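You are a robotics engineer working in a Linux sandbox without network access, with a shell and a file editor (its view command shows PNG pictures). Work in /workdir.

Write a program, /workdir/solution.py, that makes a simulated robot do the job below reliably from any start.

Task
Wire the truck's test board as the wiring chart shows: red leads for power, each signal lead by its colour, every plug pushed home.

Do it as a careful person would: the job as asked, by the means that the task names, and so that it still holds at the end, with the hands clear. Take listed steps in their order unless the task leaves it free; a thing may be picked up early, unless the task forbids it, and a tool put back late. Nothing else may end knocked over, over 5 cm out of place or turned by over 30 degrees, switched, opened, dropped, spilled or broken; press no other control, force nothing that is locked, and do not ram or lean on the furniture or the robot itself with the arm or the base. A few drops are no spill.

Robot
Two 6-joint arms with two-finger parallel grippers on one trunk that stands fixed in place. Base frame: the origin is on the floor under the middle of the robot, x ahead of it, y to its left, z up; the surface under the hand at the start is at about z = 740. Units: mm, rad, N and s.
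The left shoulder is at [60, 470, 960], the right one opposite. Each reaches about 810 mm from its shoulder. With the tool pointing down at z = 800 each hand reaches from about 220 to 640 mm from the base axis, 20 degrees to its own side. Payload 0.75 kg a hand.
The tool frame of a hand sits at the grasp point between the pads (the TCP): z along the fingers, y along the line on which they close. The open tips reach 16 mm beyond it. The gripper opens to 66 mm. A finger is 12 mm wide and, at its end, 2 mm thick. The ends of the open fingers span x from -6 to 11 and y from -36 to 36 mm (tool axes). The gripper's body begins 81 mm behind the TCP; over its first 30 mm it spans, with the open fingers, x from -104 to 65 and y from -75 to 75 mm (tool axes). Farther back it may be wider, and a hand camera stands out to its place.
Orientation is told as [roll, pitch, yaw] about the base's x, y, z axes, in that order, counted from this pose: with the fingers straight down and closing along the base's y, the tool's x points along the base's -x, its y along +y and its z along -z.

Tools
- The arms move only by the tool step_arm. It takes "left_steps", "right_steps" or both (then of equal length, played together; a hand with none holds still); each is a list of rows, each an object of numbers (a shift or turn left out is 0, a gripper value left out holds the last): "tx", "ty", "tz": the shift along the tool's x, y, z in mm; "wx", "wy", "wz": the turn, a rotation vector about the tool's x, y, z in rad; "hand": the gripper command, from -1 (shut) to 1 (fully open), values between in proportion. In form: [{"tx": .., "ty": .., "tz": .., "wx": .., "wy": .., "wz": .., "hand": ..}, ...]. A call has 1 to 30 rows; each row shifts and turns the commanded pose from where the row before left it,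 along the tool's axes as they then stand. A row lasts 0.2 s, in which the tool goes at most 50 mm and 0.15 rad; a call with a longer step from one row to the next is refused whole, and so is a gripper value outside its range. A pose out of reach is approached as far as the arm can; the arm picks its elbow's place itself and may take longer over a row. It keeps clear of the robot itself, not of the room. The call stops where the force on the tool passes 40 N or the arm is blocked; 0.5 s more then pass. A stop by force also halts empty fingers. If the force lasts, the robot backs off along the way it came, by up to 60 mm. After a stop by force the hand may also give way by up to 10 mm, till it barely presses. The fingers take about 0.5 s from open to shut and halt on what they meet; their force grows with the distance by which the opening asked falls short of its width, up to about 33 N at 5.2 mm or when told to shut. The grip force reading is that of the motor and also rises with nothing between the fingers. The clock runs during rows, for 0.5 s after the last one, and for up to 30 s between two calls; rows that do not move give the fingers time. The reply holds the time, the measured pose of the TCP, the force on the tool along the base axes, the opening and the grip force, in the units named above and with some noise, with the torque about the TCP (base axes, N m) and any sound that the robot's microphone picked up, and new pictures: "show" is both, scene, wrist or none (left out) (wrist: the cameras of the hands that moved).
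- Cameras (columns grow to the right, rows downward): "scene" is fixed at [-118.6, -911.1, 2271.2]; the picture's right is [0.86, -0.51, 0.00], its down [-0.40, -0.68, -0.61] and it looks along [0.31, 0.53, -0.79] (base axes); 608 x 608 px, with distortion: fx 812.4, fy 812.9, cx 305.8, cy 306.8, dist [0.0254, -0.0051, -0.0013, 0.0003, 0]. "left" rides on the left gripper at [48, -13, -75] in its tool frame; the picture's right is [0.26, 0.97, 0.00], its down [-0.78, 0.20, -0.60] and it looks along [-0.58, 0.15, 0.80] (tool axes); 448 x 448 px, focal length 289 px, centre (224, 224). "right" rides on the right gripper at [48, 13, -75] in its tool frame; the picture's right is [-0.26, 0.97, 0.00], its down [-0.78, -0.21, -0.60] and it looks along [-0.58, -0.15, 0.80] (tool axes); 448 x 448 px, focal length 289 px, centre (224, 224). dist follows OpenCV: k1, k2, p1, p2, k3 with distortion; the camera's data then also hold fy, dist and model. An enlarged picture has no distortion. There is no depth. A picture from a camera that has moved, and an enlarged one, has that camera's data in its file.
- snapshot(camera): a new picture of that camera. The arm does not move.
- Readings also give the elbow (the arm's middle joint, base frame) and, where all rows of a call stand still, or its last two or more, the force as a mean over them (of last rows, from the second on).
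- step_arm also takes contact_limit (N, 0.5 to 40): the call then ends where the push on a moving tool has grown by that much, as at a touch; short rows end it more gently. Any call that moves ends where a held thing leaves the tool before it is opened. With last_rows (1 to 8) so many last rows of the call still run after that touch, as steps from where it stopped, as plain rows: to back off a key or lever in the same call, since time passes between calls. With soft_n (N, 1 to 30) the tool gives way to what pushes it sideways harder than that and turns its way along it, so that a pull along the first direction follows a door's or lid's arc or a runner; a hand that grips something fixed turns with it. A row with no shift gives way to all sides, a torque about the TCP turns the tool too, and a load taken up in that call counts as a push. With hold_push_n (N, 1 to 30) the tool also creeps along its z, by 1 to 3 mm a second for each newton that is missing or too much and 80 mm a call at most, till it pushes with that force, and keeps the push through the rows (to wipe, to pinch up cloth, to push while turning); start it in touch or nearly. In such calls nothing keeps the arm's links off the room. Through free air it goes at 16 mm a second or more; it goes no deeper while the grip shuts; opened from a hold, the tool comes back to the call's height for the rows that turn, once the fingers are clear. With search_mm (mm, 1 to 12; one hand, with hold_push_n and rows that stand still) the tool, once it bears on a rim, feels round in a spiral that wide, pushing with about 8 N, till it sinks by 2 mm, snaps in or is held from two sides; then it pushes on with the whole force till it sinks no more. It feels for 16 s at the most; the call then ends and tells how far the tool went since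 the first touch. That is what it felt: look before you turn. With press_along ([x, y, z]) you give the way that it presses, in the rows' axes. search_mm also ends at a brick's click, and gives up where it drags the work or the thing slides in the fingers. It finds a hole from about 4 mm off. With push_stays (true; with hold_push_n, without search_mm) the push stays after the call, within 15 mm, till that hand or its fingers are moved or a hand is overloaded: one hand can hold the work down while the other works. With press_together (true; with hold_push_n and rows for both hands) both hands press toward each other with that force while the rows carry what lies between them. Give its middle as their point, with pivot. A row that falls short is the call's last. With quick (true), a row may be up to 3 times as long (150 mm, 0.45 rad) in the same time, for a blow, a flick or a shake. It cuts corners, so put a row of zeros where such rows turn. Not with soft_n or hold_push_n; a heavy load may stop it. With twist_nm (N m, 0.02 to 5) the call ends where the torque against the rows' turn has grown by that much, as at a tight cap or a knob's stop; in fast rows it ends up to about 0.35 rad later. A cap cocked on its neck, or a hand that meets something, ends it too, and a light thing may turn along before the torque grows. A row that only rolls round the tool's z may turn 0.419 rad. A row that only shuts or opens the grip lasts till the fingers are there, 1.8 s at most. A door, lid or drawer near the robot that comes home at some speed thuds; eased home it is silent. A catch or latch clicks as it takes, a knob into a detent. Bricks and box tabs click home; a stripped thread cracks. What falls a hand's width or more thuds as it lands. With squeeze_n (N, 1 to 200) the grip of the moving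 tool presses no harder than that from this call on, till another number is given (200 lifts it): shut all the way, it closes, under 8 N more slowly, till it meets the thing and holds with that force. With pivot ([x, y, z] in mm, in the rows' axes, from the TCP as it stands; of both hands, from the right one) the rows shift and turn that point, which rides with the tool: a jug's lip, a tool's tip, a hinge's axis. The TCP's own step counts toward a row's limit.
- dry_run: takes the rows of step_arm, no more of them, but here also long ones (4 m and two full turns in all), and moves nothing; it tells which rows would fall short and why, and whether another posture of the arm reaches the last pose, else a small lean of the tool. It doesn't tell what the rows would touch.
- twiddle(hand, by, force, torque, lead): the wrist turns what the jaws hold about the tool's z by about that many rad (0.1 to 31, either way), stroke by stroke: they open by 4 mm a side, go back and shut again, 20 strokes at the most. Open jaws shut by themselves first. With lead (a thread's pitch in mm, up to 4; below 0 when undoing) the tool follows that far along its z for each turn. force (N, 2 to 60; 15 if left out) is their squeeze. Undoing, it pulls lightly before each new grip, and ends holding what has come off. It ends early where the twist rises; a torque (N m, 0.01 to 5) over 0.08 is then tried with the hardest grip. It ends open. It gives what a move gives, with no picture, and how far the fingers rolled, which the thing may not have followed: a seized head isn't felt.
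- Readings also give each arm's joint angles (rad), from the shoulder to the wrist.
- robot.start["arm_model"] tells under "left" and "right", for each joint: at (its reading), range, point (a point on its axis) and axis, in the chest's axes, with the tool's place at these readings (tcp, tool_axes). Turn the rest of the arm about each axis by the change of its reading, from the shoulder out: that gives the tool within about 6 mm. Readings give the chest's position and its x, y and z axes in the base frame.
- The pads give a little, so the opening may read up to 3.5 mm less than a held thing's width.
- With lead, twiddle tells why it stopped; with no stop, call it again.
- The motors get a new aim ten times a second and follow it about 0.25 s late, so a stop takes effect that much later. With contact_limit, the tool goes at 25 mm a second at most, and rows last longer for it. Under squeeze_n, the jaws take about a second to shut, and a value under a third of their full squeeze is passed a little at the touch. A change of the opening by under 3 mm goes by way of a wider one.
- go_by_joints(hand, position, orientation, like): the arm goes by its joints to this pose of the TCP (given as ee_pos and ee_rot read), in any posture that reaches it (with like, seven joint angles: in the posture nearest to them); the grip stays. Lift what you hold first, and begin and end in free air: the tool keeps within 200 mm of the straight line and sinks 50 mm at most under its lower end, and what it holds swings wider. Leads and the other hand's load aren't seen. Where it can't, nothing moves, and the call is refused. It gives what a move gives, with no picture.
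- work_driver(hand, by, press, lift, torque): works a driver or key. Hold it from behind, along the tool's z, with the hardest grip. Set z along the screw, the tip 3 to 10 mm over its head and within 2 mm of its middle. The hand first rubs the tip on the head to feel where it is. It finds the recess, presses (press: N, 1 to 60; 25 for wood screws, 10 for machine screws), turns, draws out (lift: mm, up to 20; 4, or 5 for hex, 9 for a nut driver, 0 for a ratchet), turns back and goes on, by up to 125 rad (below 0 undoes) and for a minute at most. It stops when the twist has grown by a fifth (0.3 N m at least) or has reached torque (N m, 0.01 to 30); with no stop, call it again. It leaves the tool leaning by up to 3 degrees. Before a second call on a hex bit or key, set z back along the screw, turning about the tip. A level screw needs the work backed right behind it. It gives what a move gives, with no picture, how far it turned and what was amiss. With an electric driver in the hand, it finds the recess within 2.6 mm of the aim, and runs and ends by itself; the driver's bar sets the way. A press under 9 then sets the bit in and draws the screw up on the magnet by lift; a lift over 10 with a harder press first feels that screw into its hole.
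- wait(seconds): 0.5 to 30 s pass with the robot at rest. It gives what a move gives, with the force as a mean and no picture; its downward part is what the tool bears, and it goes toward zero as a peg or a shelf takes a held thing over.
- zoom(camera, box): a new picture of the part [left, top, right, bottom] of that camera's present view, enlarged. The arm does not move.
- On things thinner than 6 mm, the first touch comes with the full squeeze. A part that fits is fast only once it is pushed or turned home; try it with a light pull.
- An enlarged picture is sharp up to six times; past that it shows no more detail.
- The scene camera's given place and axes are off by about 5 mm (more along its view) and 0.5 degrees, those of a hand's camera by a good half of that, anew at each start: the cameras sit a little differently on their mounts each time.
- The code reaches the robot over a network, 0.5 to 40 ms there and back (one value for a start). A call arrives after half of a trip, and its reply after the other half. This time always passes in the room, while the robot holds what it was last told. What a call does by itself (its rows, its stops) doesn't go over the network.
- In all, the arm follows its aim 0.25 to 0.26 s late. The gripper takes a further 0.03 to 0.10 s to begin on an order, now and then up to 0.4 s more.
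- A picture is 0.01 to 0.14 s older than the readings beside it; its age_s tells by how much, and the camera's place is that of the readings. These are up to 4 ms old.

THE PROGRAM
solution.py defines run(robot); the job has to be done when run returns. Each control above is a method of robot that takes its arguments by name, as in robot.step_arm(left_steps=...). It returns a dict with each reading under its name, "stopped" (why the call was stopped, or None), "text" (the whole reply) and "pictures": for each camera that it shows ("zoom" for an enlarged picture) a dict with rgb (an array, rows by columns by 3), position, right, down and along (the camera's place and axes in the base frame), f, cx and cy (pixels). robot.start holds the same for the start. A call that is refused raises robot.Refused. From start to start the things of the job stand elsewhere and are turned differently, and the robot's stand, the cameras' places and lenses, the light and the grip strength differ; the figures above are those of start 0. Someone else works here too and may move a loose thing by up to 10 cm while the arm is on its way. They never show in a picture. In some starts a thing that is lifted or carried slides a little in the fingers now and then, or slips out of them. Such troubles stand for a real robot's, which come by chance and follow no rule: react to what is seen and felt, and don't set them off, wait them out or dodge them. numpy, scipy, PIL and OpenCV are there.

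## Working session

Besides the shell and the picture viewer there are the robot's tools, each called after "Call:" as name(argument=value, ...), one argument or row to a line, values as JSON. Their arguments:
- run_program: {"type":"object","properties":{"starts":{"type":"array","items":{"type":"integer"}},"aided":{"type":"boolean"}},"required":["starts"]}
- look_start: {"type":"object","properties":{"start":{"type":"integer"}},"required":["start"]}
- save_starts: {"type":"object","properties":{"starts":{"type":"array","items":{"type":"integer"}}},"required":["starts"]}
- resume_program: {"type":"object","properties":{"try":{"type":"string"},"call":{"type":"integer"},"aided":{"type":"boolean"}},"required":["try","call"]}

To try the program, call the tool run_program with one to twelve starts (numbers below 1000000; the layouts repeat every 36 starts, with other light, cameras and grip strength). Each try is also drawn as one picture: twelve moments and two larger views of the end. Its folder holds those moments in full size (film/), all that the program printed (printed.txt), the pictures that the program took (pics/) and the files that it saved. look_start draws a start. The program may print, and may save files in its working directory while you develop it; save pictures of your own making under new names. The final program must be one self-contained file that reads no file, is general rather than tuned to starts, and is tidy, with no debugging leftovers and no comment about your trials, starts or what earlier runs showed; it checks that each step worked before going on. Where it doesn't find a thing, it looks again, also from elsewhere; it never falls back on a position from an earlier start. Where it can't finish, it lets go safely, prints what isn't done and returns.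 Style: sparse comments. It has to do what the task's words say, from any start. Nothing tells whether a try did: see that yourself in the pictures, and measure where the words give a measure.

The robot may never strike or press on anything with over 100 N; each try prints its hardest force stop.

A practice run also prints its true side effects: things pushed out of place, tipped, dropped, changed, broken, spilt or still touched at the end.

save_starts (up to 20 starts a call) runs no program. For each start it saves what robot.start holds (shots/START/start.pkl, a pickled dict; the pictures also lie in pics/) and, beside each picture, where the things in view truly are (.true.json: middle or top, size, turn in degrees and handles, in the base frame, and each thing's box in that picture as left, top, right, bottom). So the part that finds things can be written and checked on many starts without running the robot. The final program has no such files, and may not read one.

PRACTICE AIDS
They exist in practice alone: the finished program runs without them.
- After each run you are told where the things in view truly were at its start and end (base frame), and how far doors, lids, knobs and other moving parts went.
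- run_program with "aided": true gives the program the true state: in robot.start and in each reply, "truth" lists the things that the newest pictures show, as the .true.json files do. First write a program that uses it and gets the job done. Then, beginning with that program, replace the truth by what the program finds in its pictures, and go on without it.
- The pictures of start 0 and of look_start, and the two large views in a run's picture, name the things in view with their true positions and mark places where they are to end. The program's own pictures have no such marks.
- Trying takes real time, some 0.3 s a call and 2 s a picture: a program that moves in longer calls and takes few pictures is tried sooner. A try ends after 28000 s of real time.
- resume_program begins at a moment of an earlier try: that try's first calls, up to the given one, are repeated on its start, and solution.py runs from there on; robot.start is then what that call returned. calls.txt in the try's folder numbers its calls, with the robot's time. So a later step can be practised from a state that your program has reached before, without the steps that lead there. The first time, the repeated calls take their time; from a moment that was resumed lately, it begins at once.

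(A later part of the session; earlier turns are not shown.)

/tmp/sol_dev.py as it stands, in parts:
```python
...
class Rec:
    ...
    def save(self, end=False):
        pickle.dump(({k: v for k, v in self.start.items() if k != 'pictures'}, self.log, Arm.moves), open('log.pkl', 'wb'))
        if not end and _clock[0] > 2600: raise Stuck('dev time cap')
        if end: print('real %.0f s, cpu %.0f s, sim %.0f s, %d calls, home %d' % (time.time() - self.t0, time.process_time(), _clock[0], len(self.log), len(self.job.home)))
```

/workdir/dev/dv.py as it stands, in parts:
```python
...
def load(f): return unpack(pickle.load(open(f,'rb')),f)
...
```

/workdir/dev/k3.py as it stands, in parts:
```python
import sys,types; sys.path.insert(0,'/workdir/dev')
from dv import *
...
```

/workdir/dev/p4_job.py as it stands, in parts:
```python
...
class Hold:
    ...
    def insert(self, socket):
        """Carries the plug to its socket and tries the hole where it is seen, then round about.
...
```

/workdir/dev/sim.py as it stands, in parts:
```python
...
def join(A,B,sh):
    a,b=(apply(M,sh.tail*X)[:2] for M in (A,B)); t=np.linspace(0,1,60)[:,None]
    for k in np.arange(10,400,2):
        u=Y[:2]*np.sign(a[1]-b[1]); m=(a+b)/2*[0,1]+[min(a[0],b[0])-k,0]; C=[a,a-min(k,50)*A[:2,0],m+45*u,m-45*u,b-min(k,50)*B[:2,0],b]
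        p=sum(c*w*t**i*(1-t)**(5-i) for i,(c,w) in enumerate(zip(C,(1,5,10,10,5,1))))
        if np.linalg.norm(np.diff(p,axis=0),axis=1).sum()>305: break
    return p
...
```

View /workdir/out/f0.png

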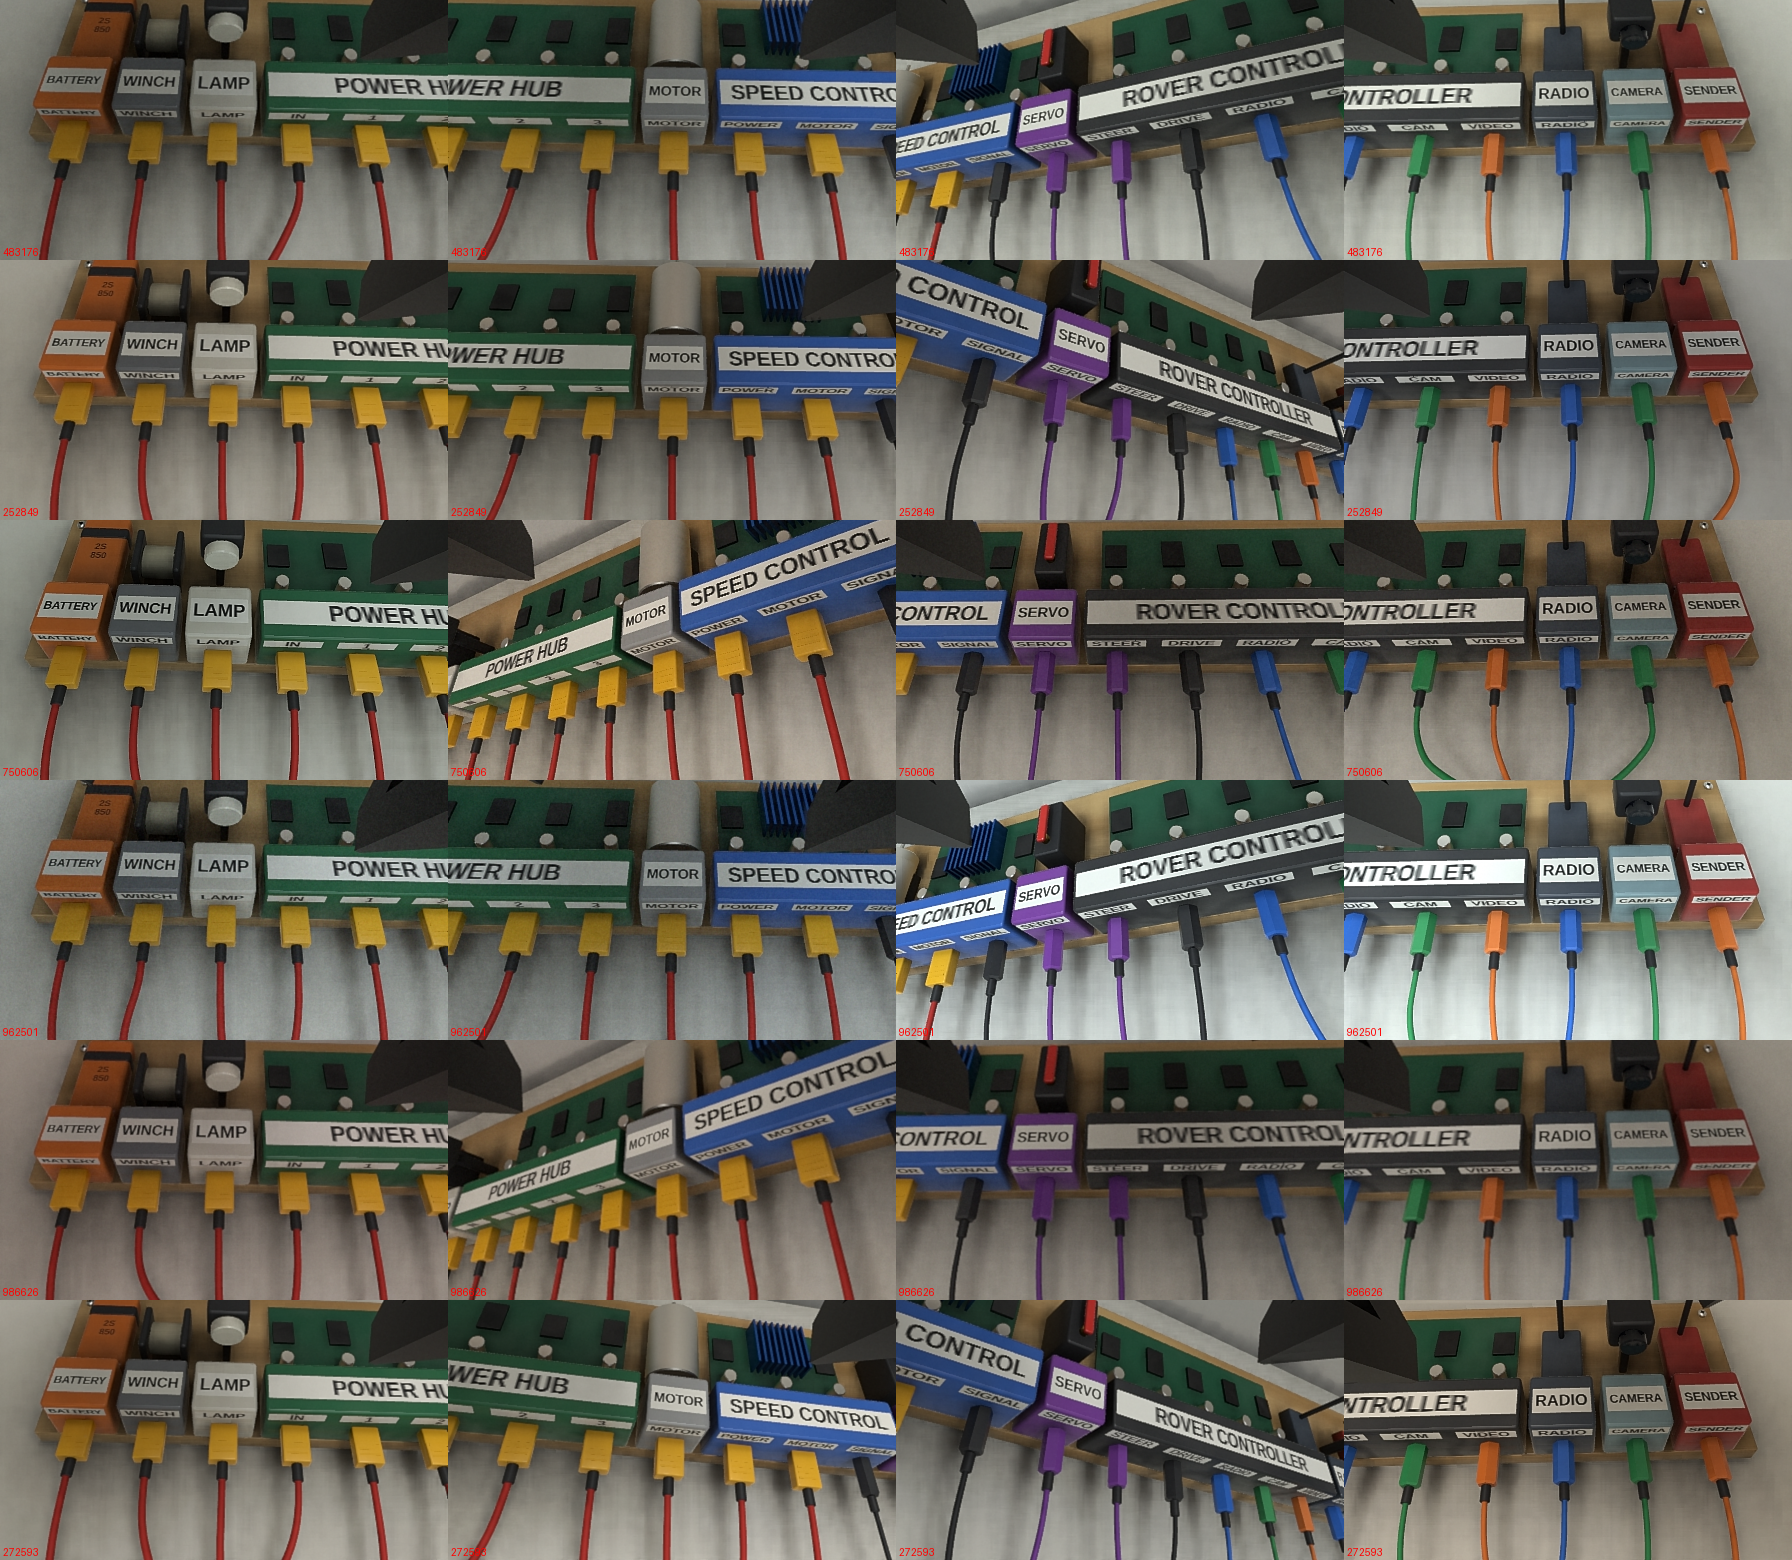

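View /workdir/out/f1.png

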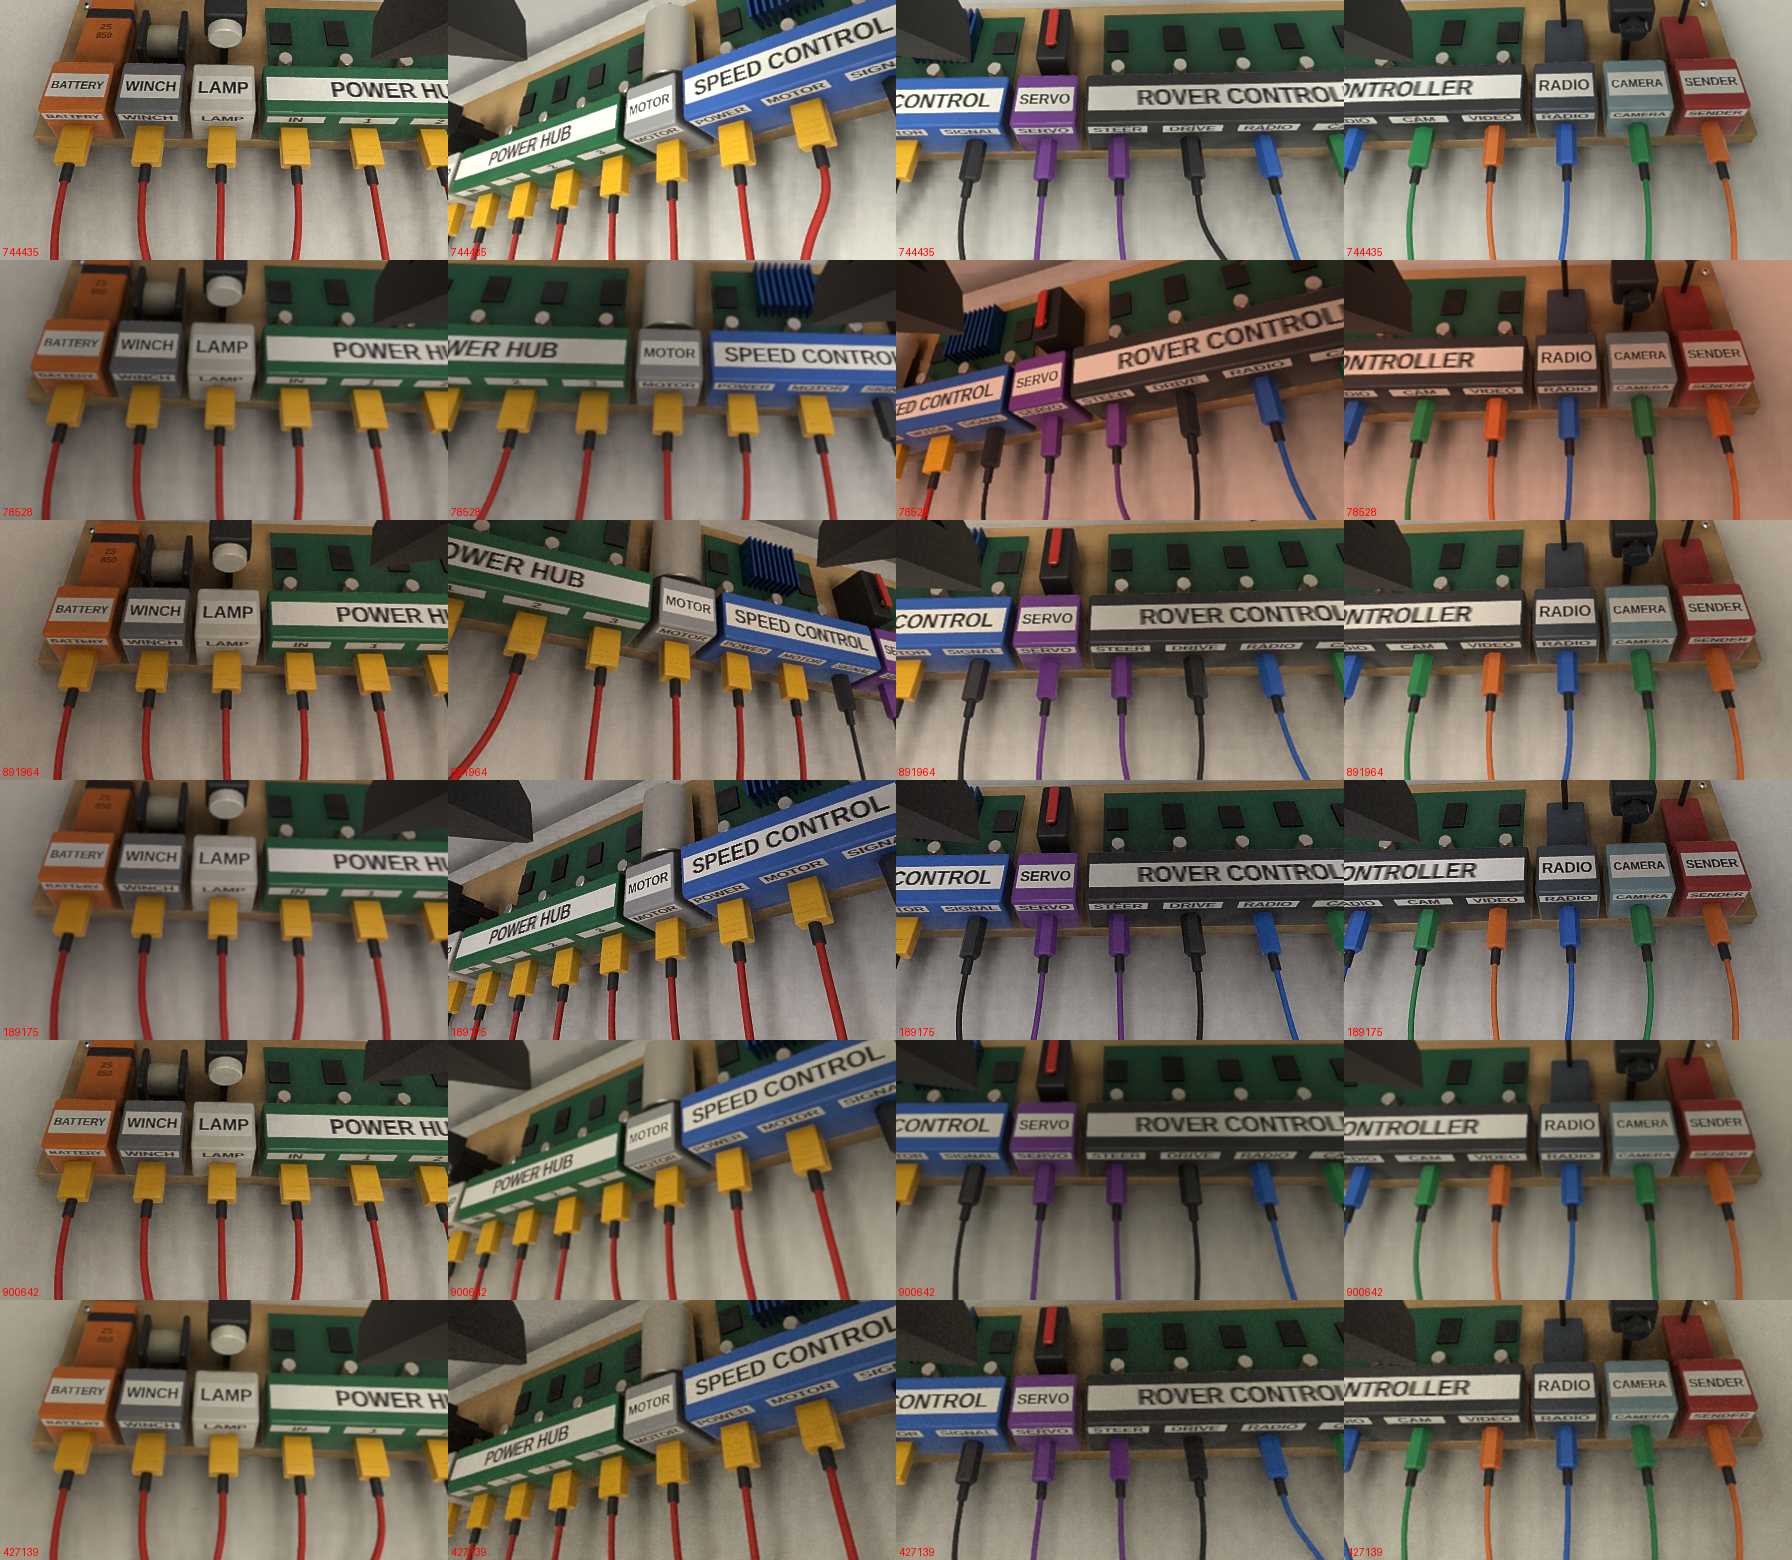

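```bash
cd /workdir; cat > dev/seq.py <<'E'
import glob, json, sys
def kind(j):
    f=j['f']
    return 'w' if f<300 else 'I' if f<445 and f>400 else 's' if 515<f<545 else 'H' if 670<f<690 else 'C' if 750<f<770 else '?'
def seq(d):
    fs=sorted(glob.glob(d+'/pics/*.json'),key=lambda f:int(f.split('/')[-1].split('_')[0]))[11:]
    return fs,''.join(kind(json.load(open(f))) for f in fs)
if __name__=='__main__':
  for d in sorted(glob.glob(sys.argv[1])):
    fs,s=seq(d)
    t=s.replace('wCHwH','.').replace('ss',' ')
    print(d.split('start')[1],'grasps',s.count('C'),'|',t)
E
python3 dev/seq.py 'runs/038_*'; python3 - <<'E'
import sys,json; sys.path.insert(0,'dev')
from seq import *
from PIL import Image
ims=[]
for s in (891964,744435):
    fs,q=seq('runs/038_start%d'%s)
    for lo,hi in ((200,900),(0,200)):
        c=[f for f,k in zip(fs,q) if k=='s' and lo<json.load(open(f))['position'][1]<hi][-2:]
        ims+=[Image.open(f[:-5]+'.png').convert('RGB').rotate(180) for f in c]
m=Image.new('RGB',(448*4,448*2))
for i,im in enumerate(ims): m.paste(im,(448*(i%4),448*(i//4)))
m.save('out/m.png')
E
```

```text
189175 grasps 20 |    . . . . w . . w  . . w . .H w  w .H . w w . . w . . . . w  . .IIII
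252849 grasps 20 |    w . . . . w  . . w w  . . w . . w . . w . . w w  . . .HHH . w  . .IIII
272593 grasps 20 |    .H . . . w .H . w  . . . . w .H . w  w w . . w w  . . . .H w  . .IIII
427139 grasps 20 |    . . . . . . . . w . . w  . . w  . . w . . .H . w  . .IIII
483176 grasps 20 |    . . w  . . . .H w  . . w . . w . . w w  . . w .HH w . . . w  .  .IIII
744435 grasps 20 |    . . . . w  . . . w  . . . w . . w  . . w . . w . . w  . .IIII
750606 grasps 20 |    w . . . . w  . . w  w . . w  . . w . . w w  . . . . w  w  w w  . . w  . .IIII
78528 grasps 20 |    . . . . . . . . w . . w  w  . . . . w    w . . w w w .   . w . .IIII
891964 grasps 20 |    .HH . w . . . . . . w  . . . . w  w  . . w w  .H . . .H w . .IIII
900642 grasps 26 |    . . w  .H wCHII    w . .HHHwHHwHHwH .HH wCH . w  w w .HH . w  . . w . . w  w w  . . w w  . .HH w . . . w . . . .IIII
962501 grasps 21 |    . .H . .H wCH . . w  . . w  . . w  w w w  . . w w .HH . w . . w . .H w  . .HIIII
986626 grasps 21 |    w  . . w w   wCH . . w w  . . w  . . . . w  . . w  w . . w . . w . . w w . .IIII
```

View /workdir/out/m.png

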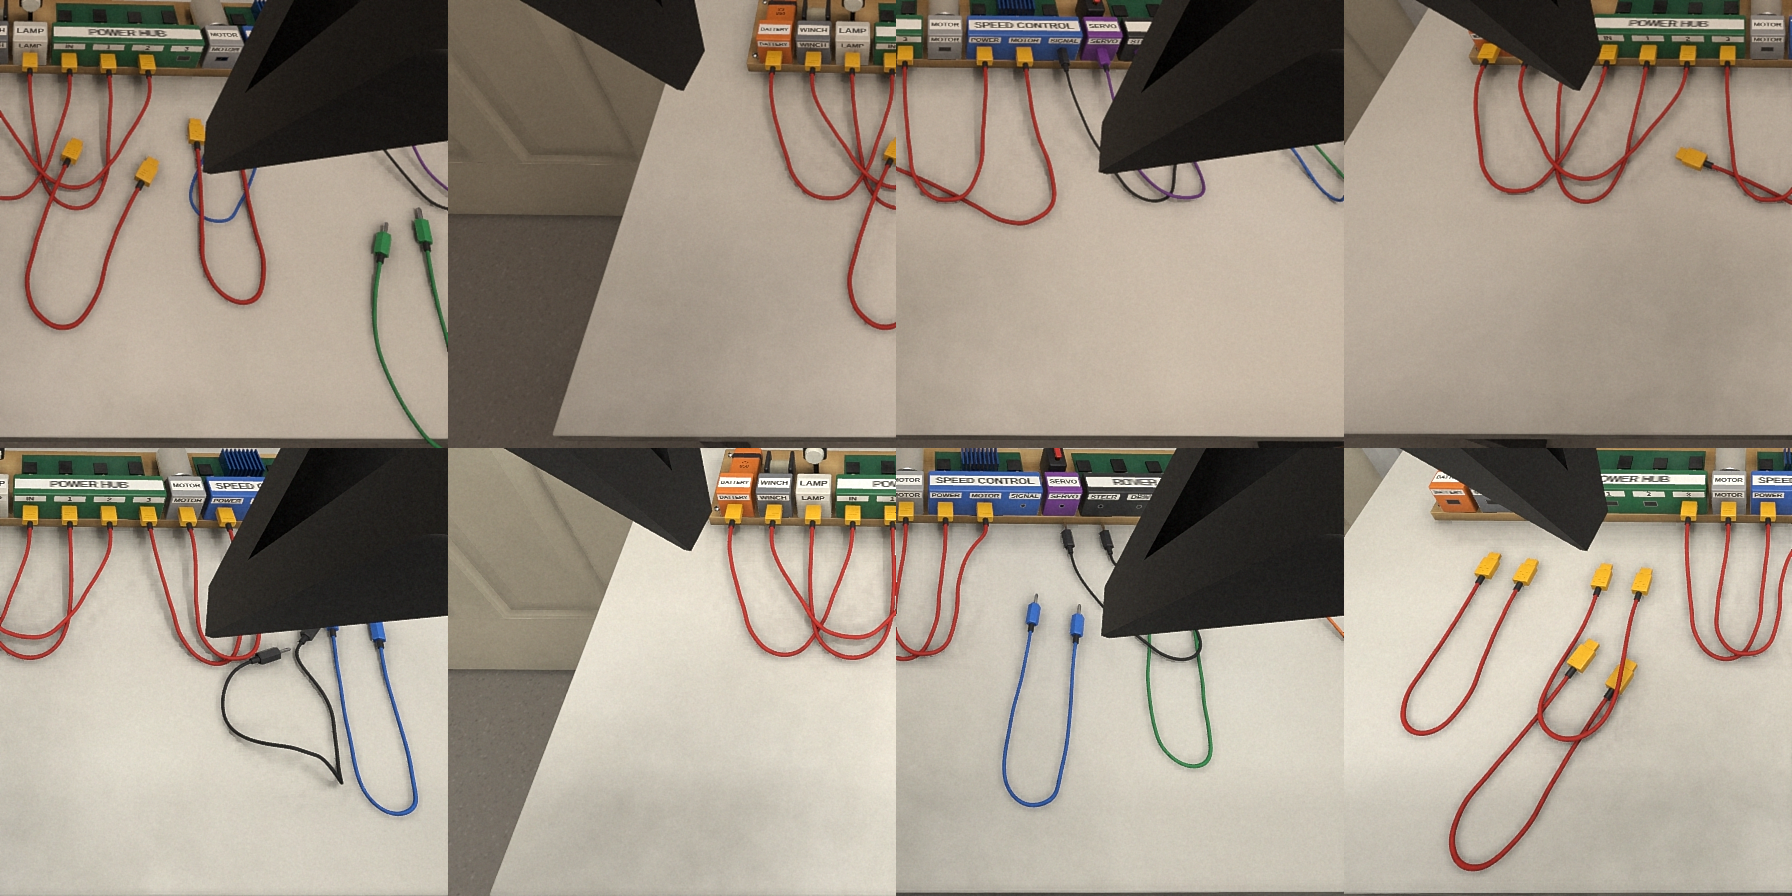

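```bash
cd /workdir; cat > dev/odd.py <<'E'
import sys,re; sys.path.insert(0,'/workdir/dev')
from seq import *
from PIL import Image, ImageDraw
rows=[]
for d in sorted(glob.glob(sys.argv[1])):
    fs,q=seq(d)
    for m in re.finditer(r'wC[wH]*',q):
        if re.fullmatch(r'wCHwH+',m[0]) : continue
        a,b=m.span(); idx=[a,a+1,min(a+2,b-1),b-1]+[k for k in range(b,len(q)) if q[k]=='s'][:2]
        rows.append([(d.split('start')[1]+' '+m[0][:12],fs[k]) for k in idx])
rows=rows[int(sys.argv[2]):int(sys.argv[3])] if len(sys.argv)>2 else rows
W=270; m=Image.new('RGB',(W*6,W*len(rows))); print(len(rows))
for r,row in enumerate(rows):
    for c,(t,f) in enumerate(row):
        im=Image.open(f[:-5]+'.png').convert('RGB').rotate(180).resize((W,W),Image.LANCZOS); ImageDraw.Draw(im).text((3,W-12),t+' '+f.split('/')[-1][:-10],fill=(255,0,0)); m.paste(im,(W*c,W*r))
m.save('/workdir/out/m.png')
E
python3 dev/odd.py 'runs/038_*'
```

```text
5
```

View /workdir/out/m.png

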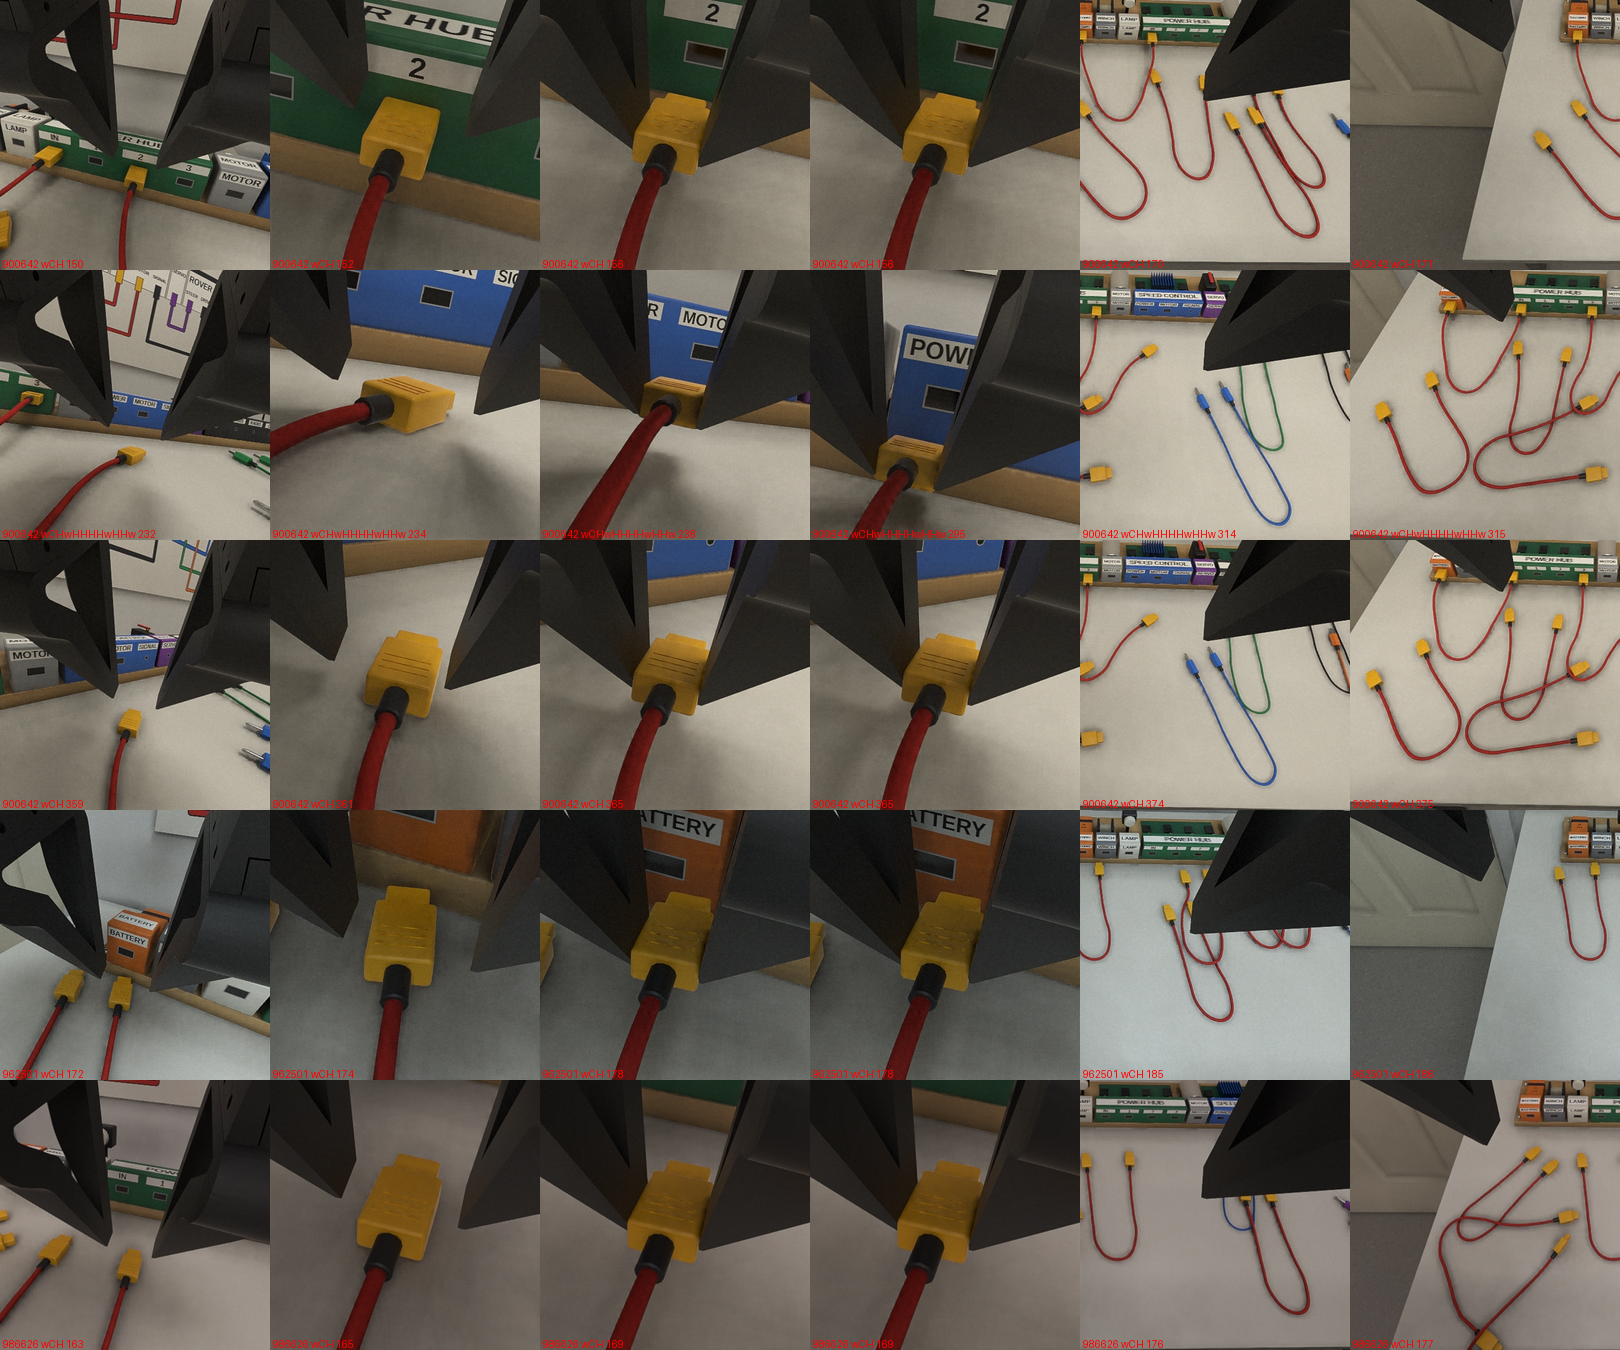

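```bash
cd /workdir; cmp solution.py final_038.py && echo same; python3 -c "
import random
L=[18,32,2,8,13,14,23,0,3,9,16,25]; random.shuffle(L)
s=[36*random.randrange(10,27000)+l for l in L]; print(s,L)"
```

```text
same
[965808, 127839, 614754, 474496, 776192, 294143, 814561, 241748, 446558, 288301, 546122, 596457] [0, 3, 18, 16, 32, 23, 25, 8, 14, 13, 2, 9]
```

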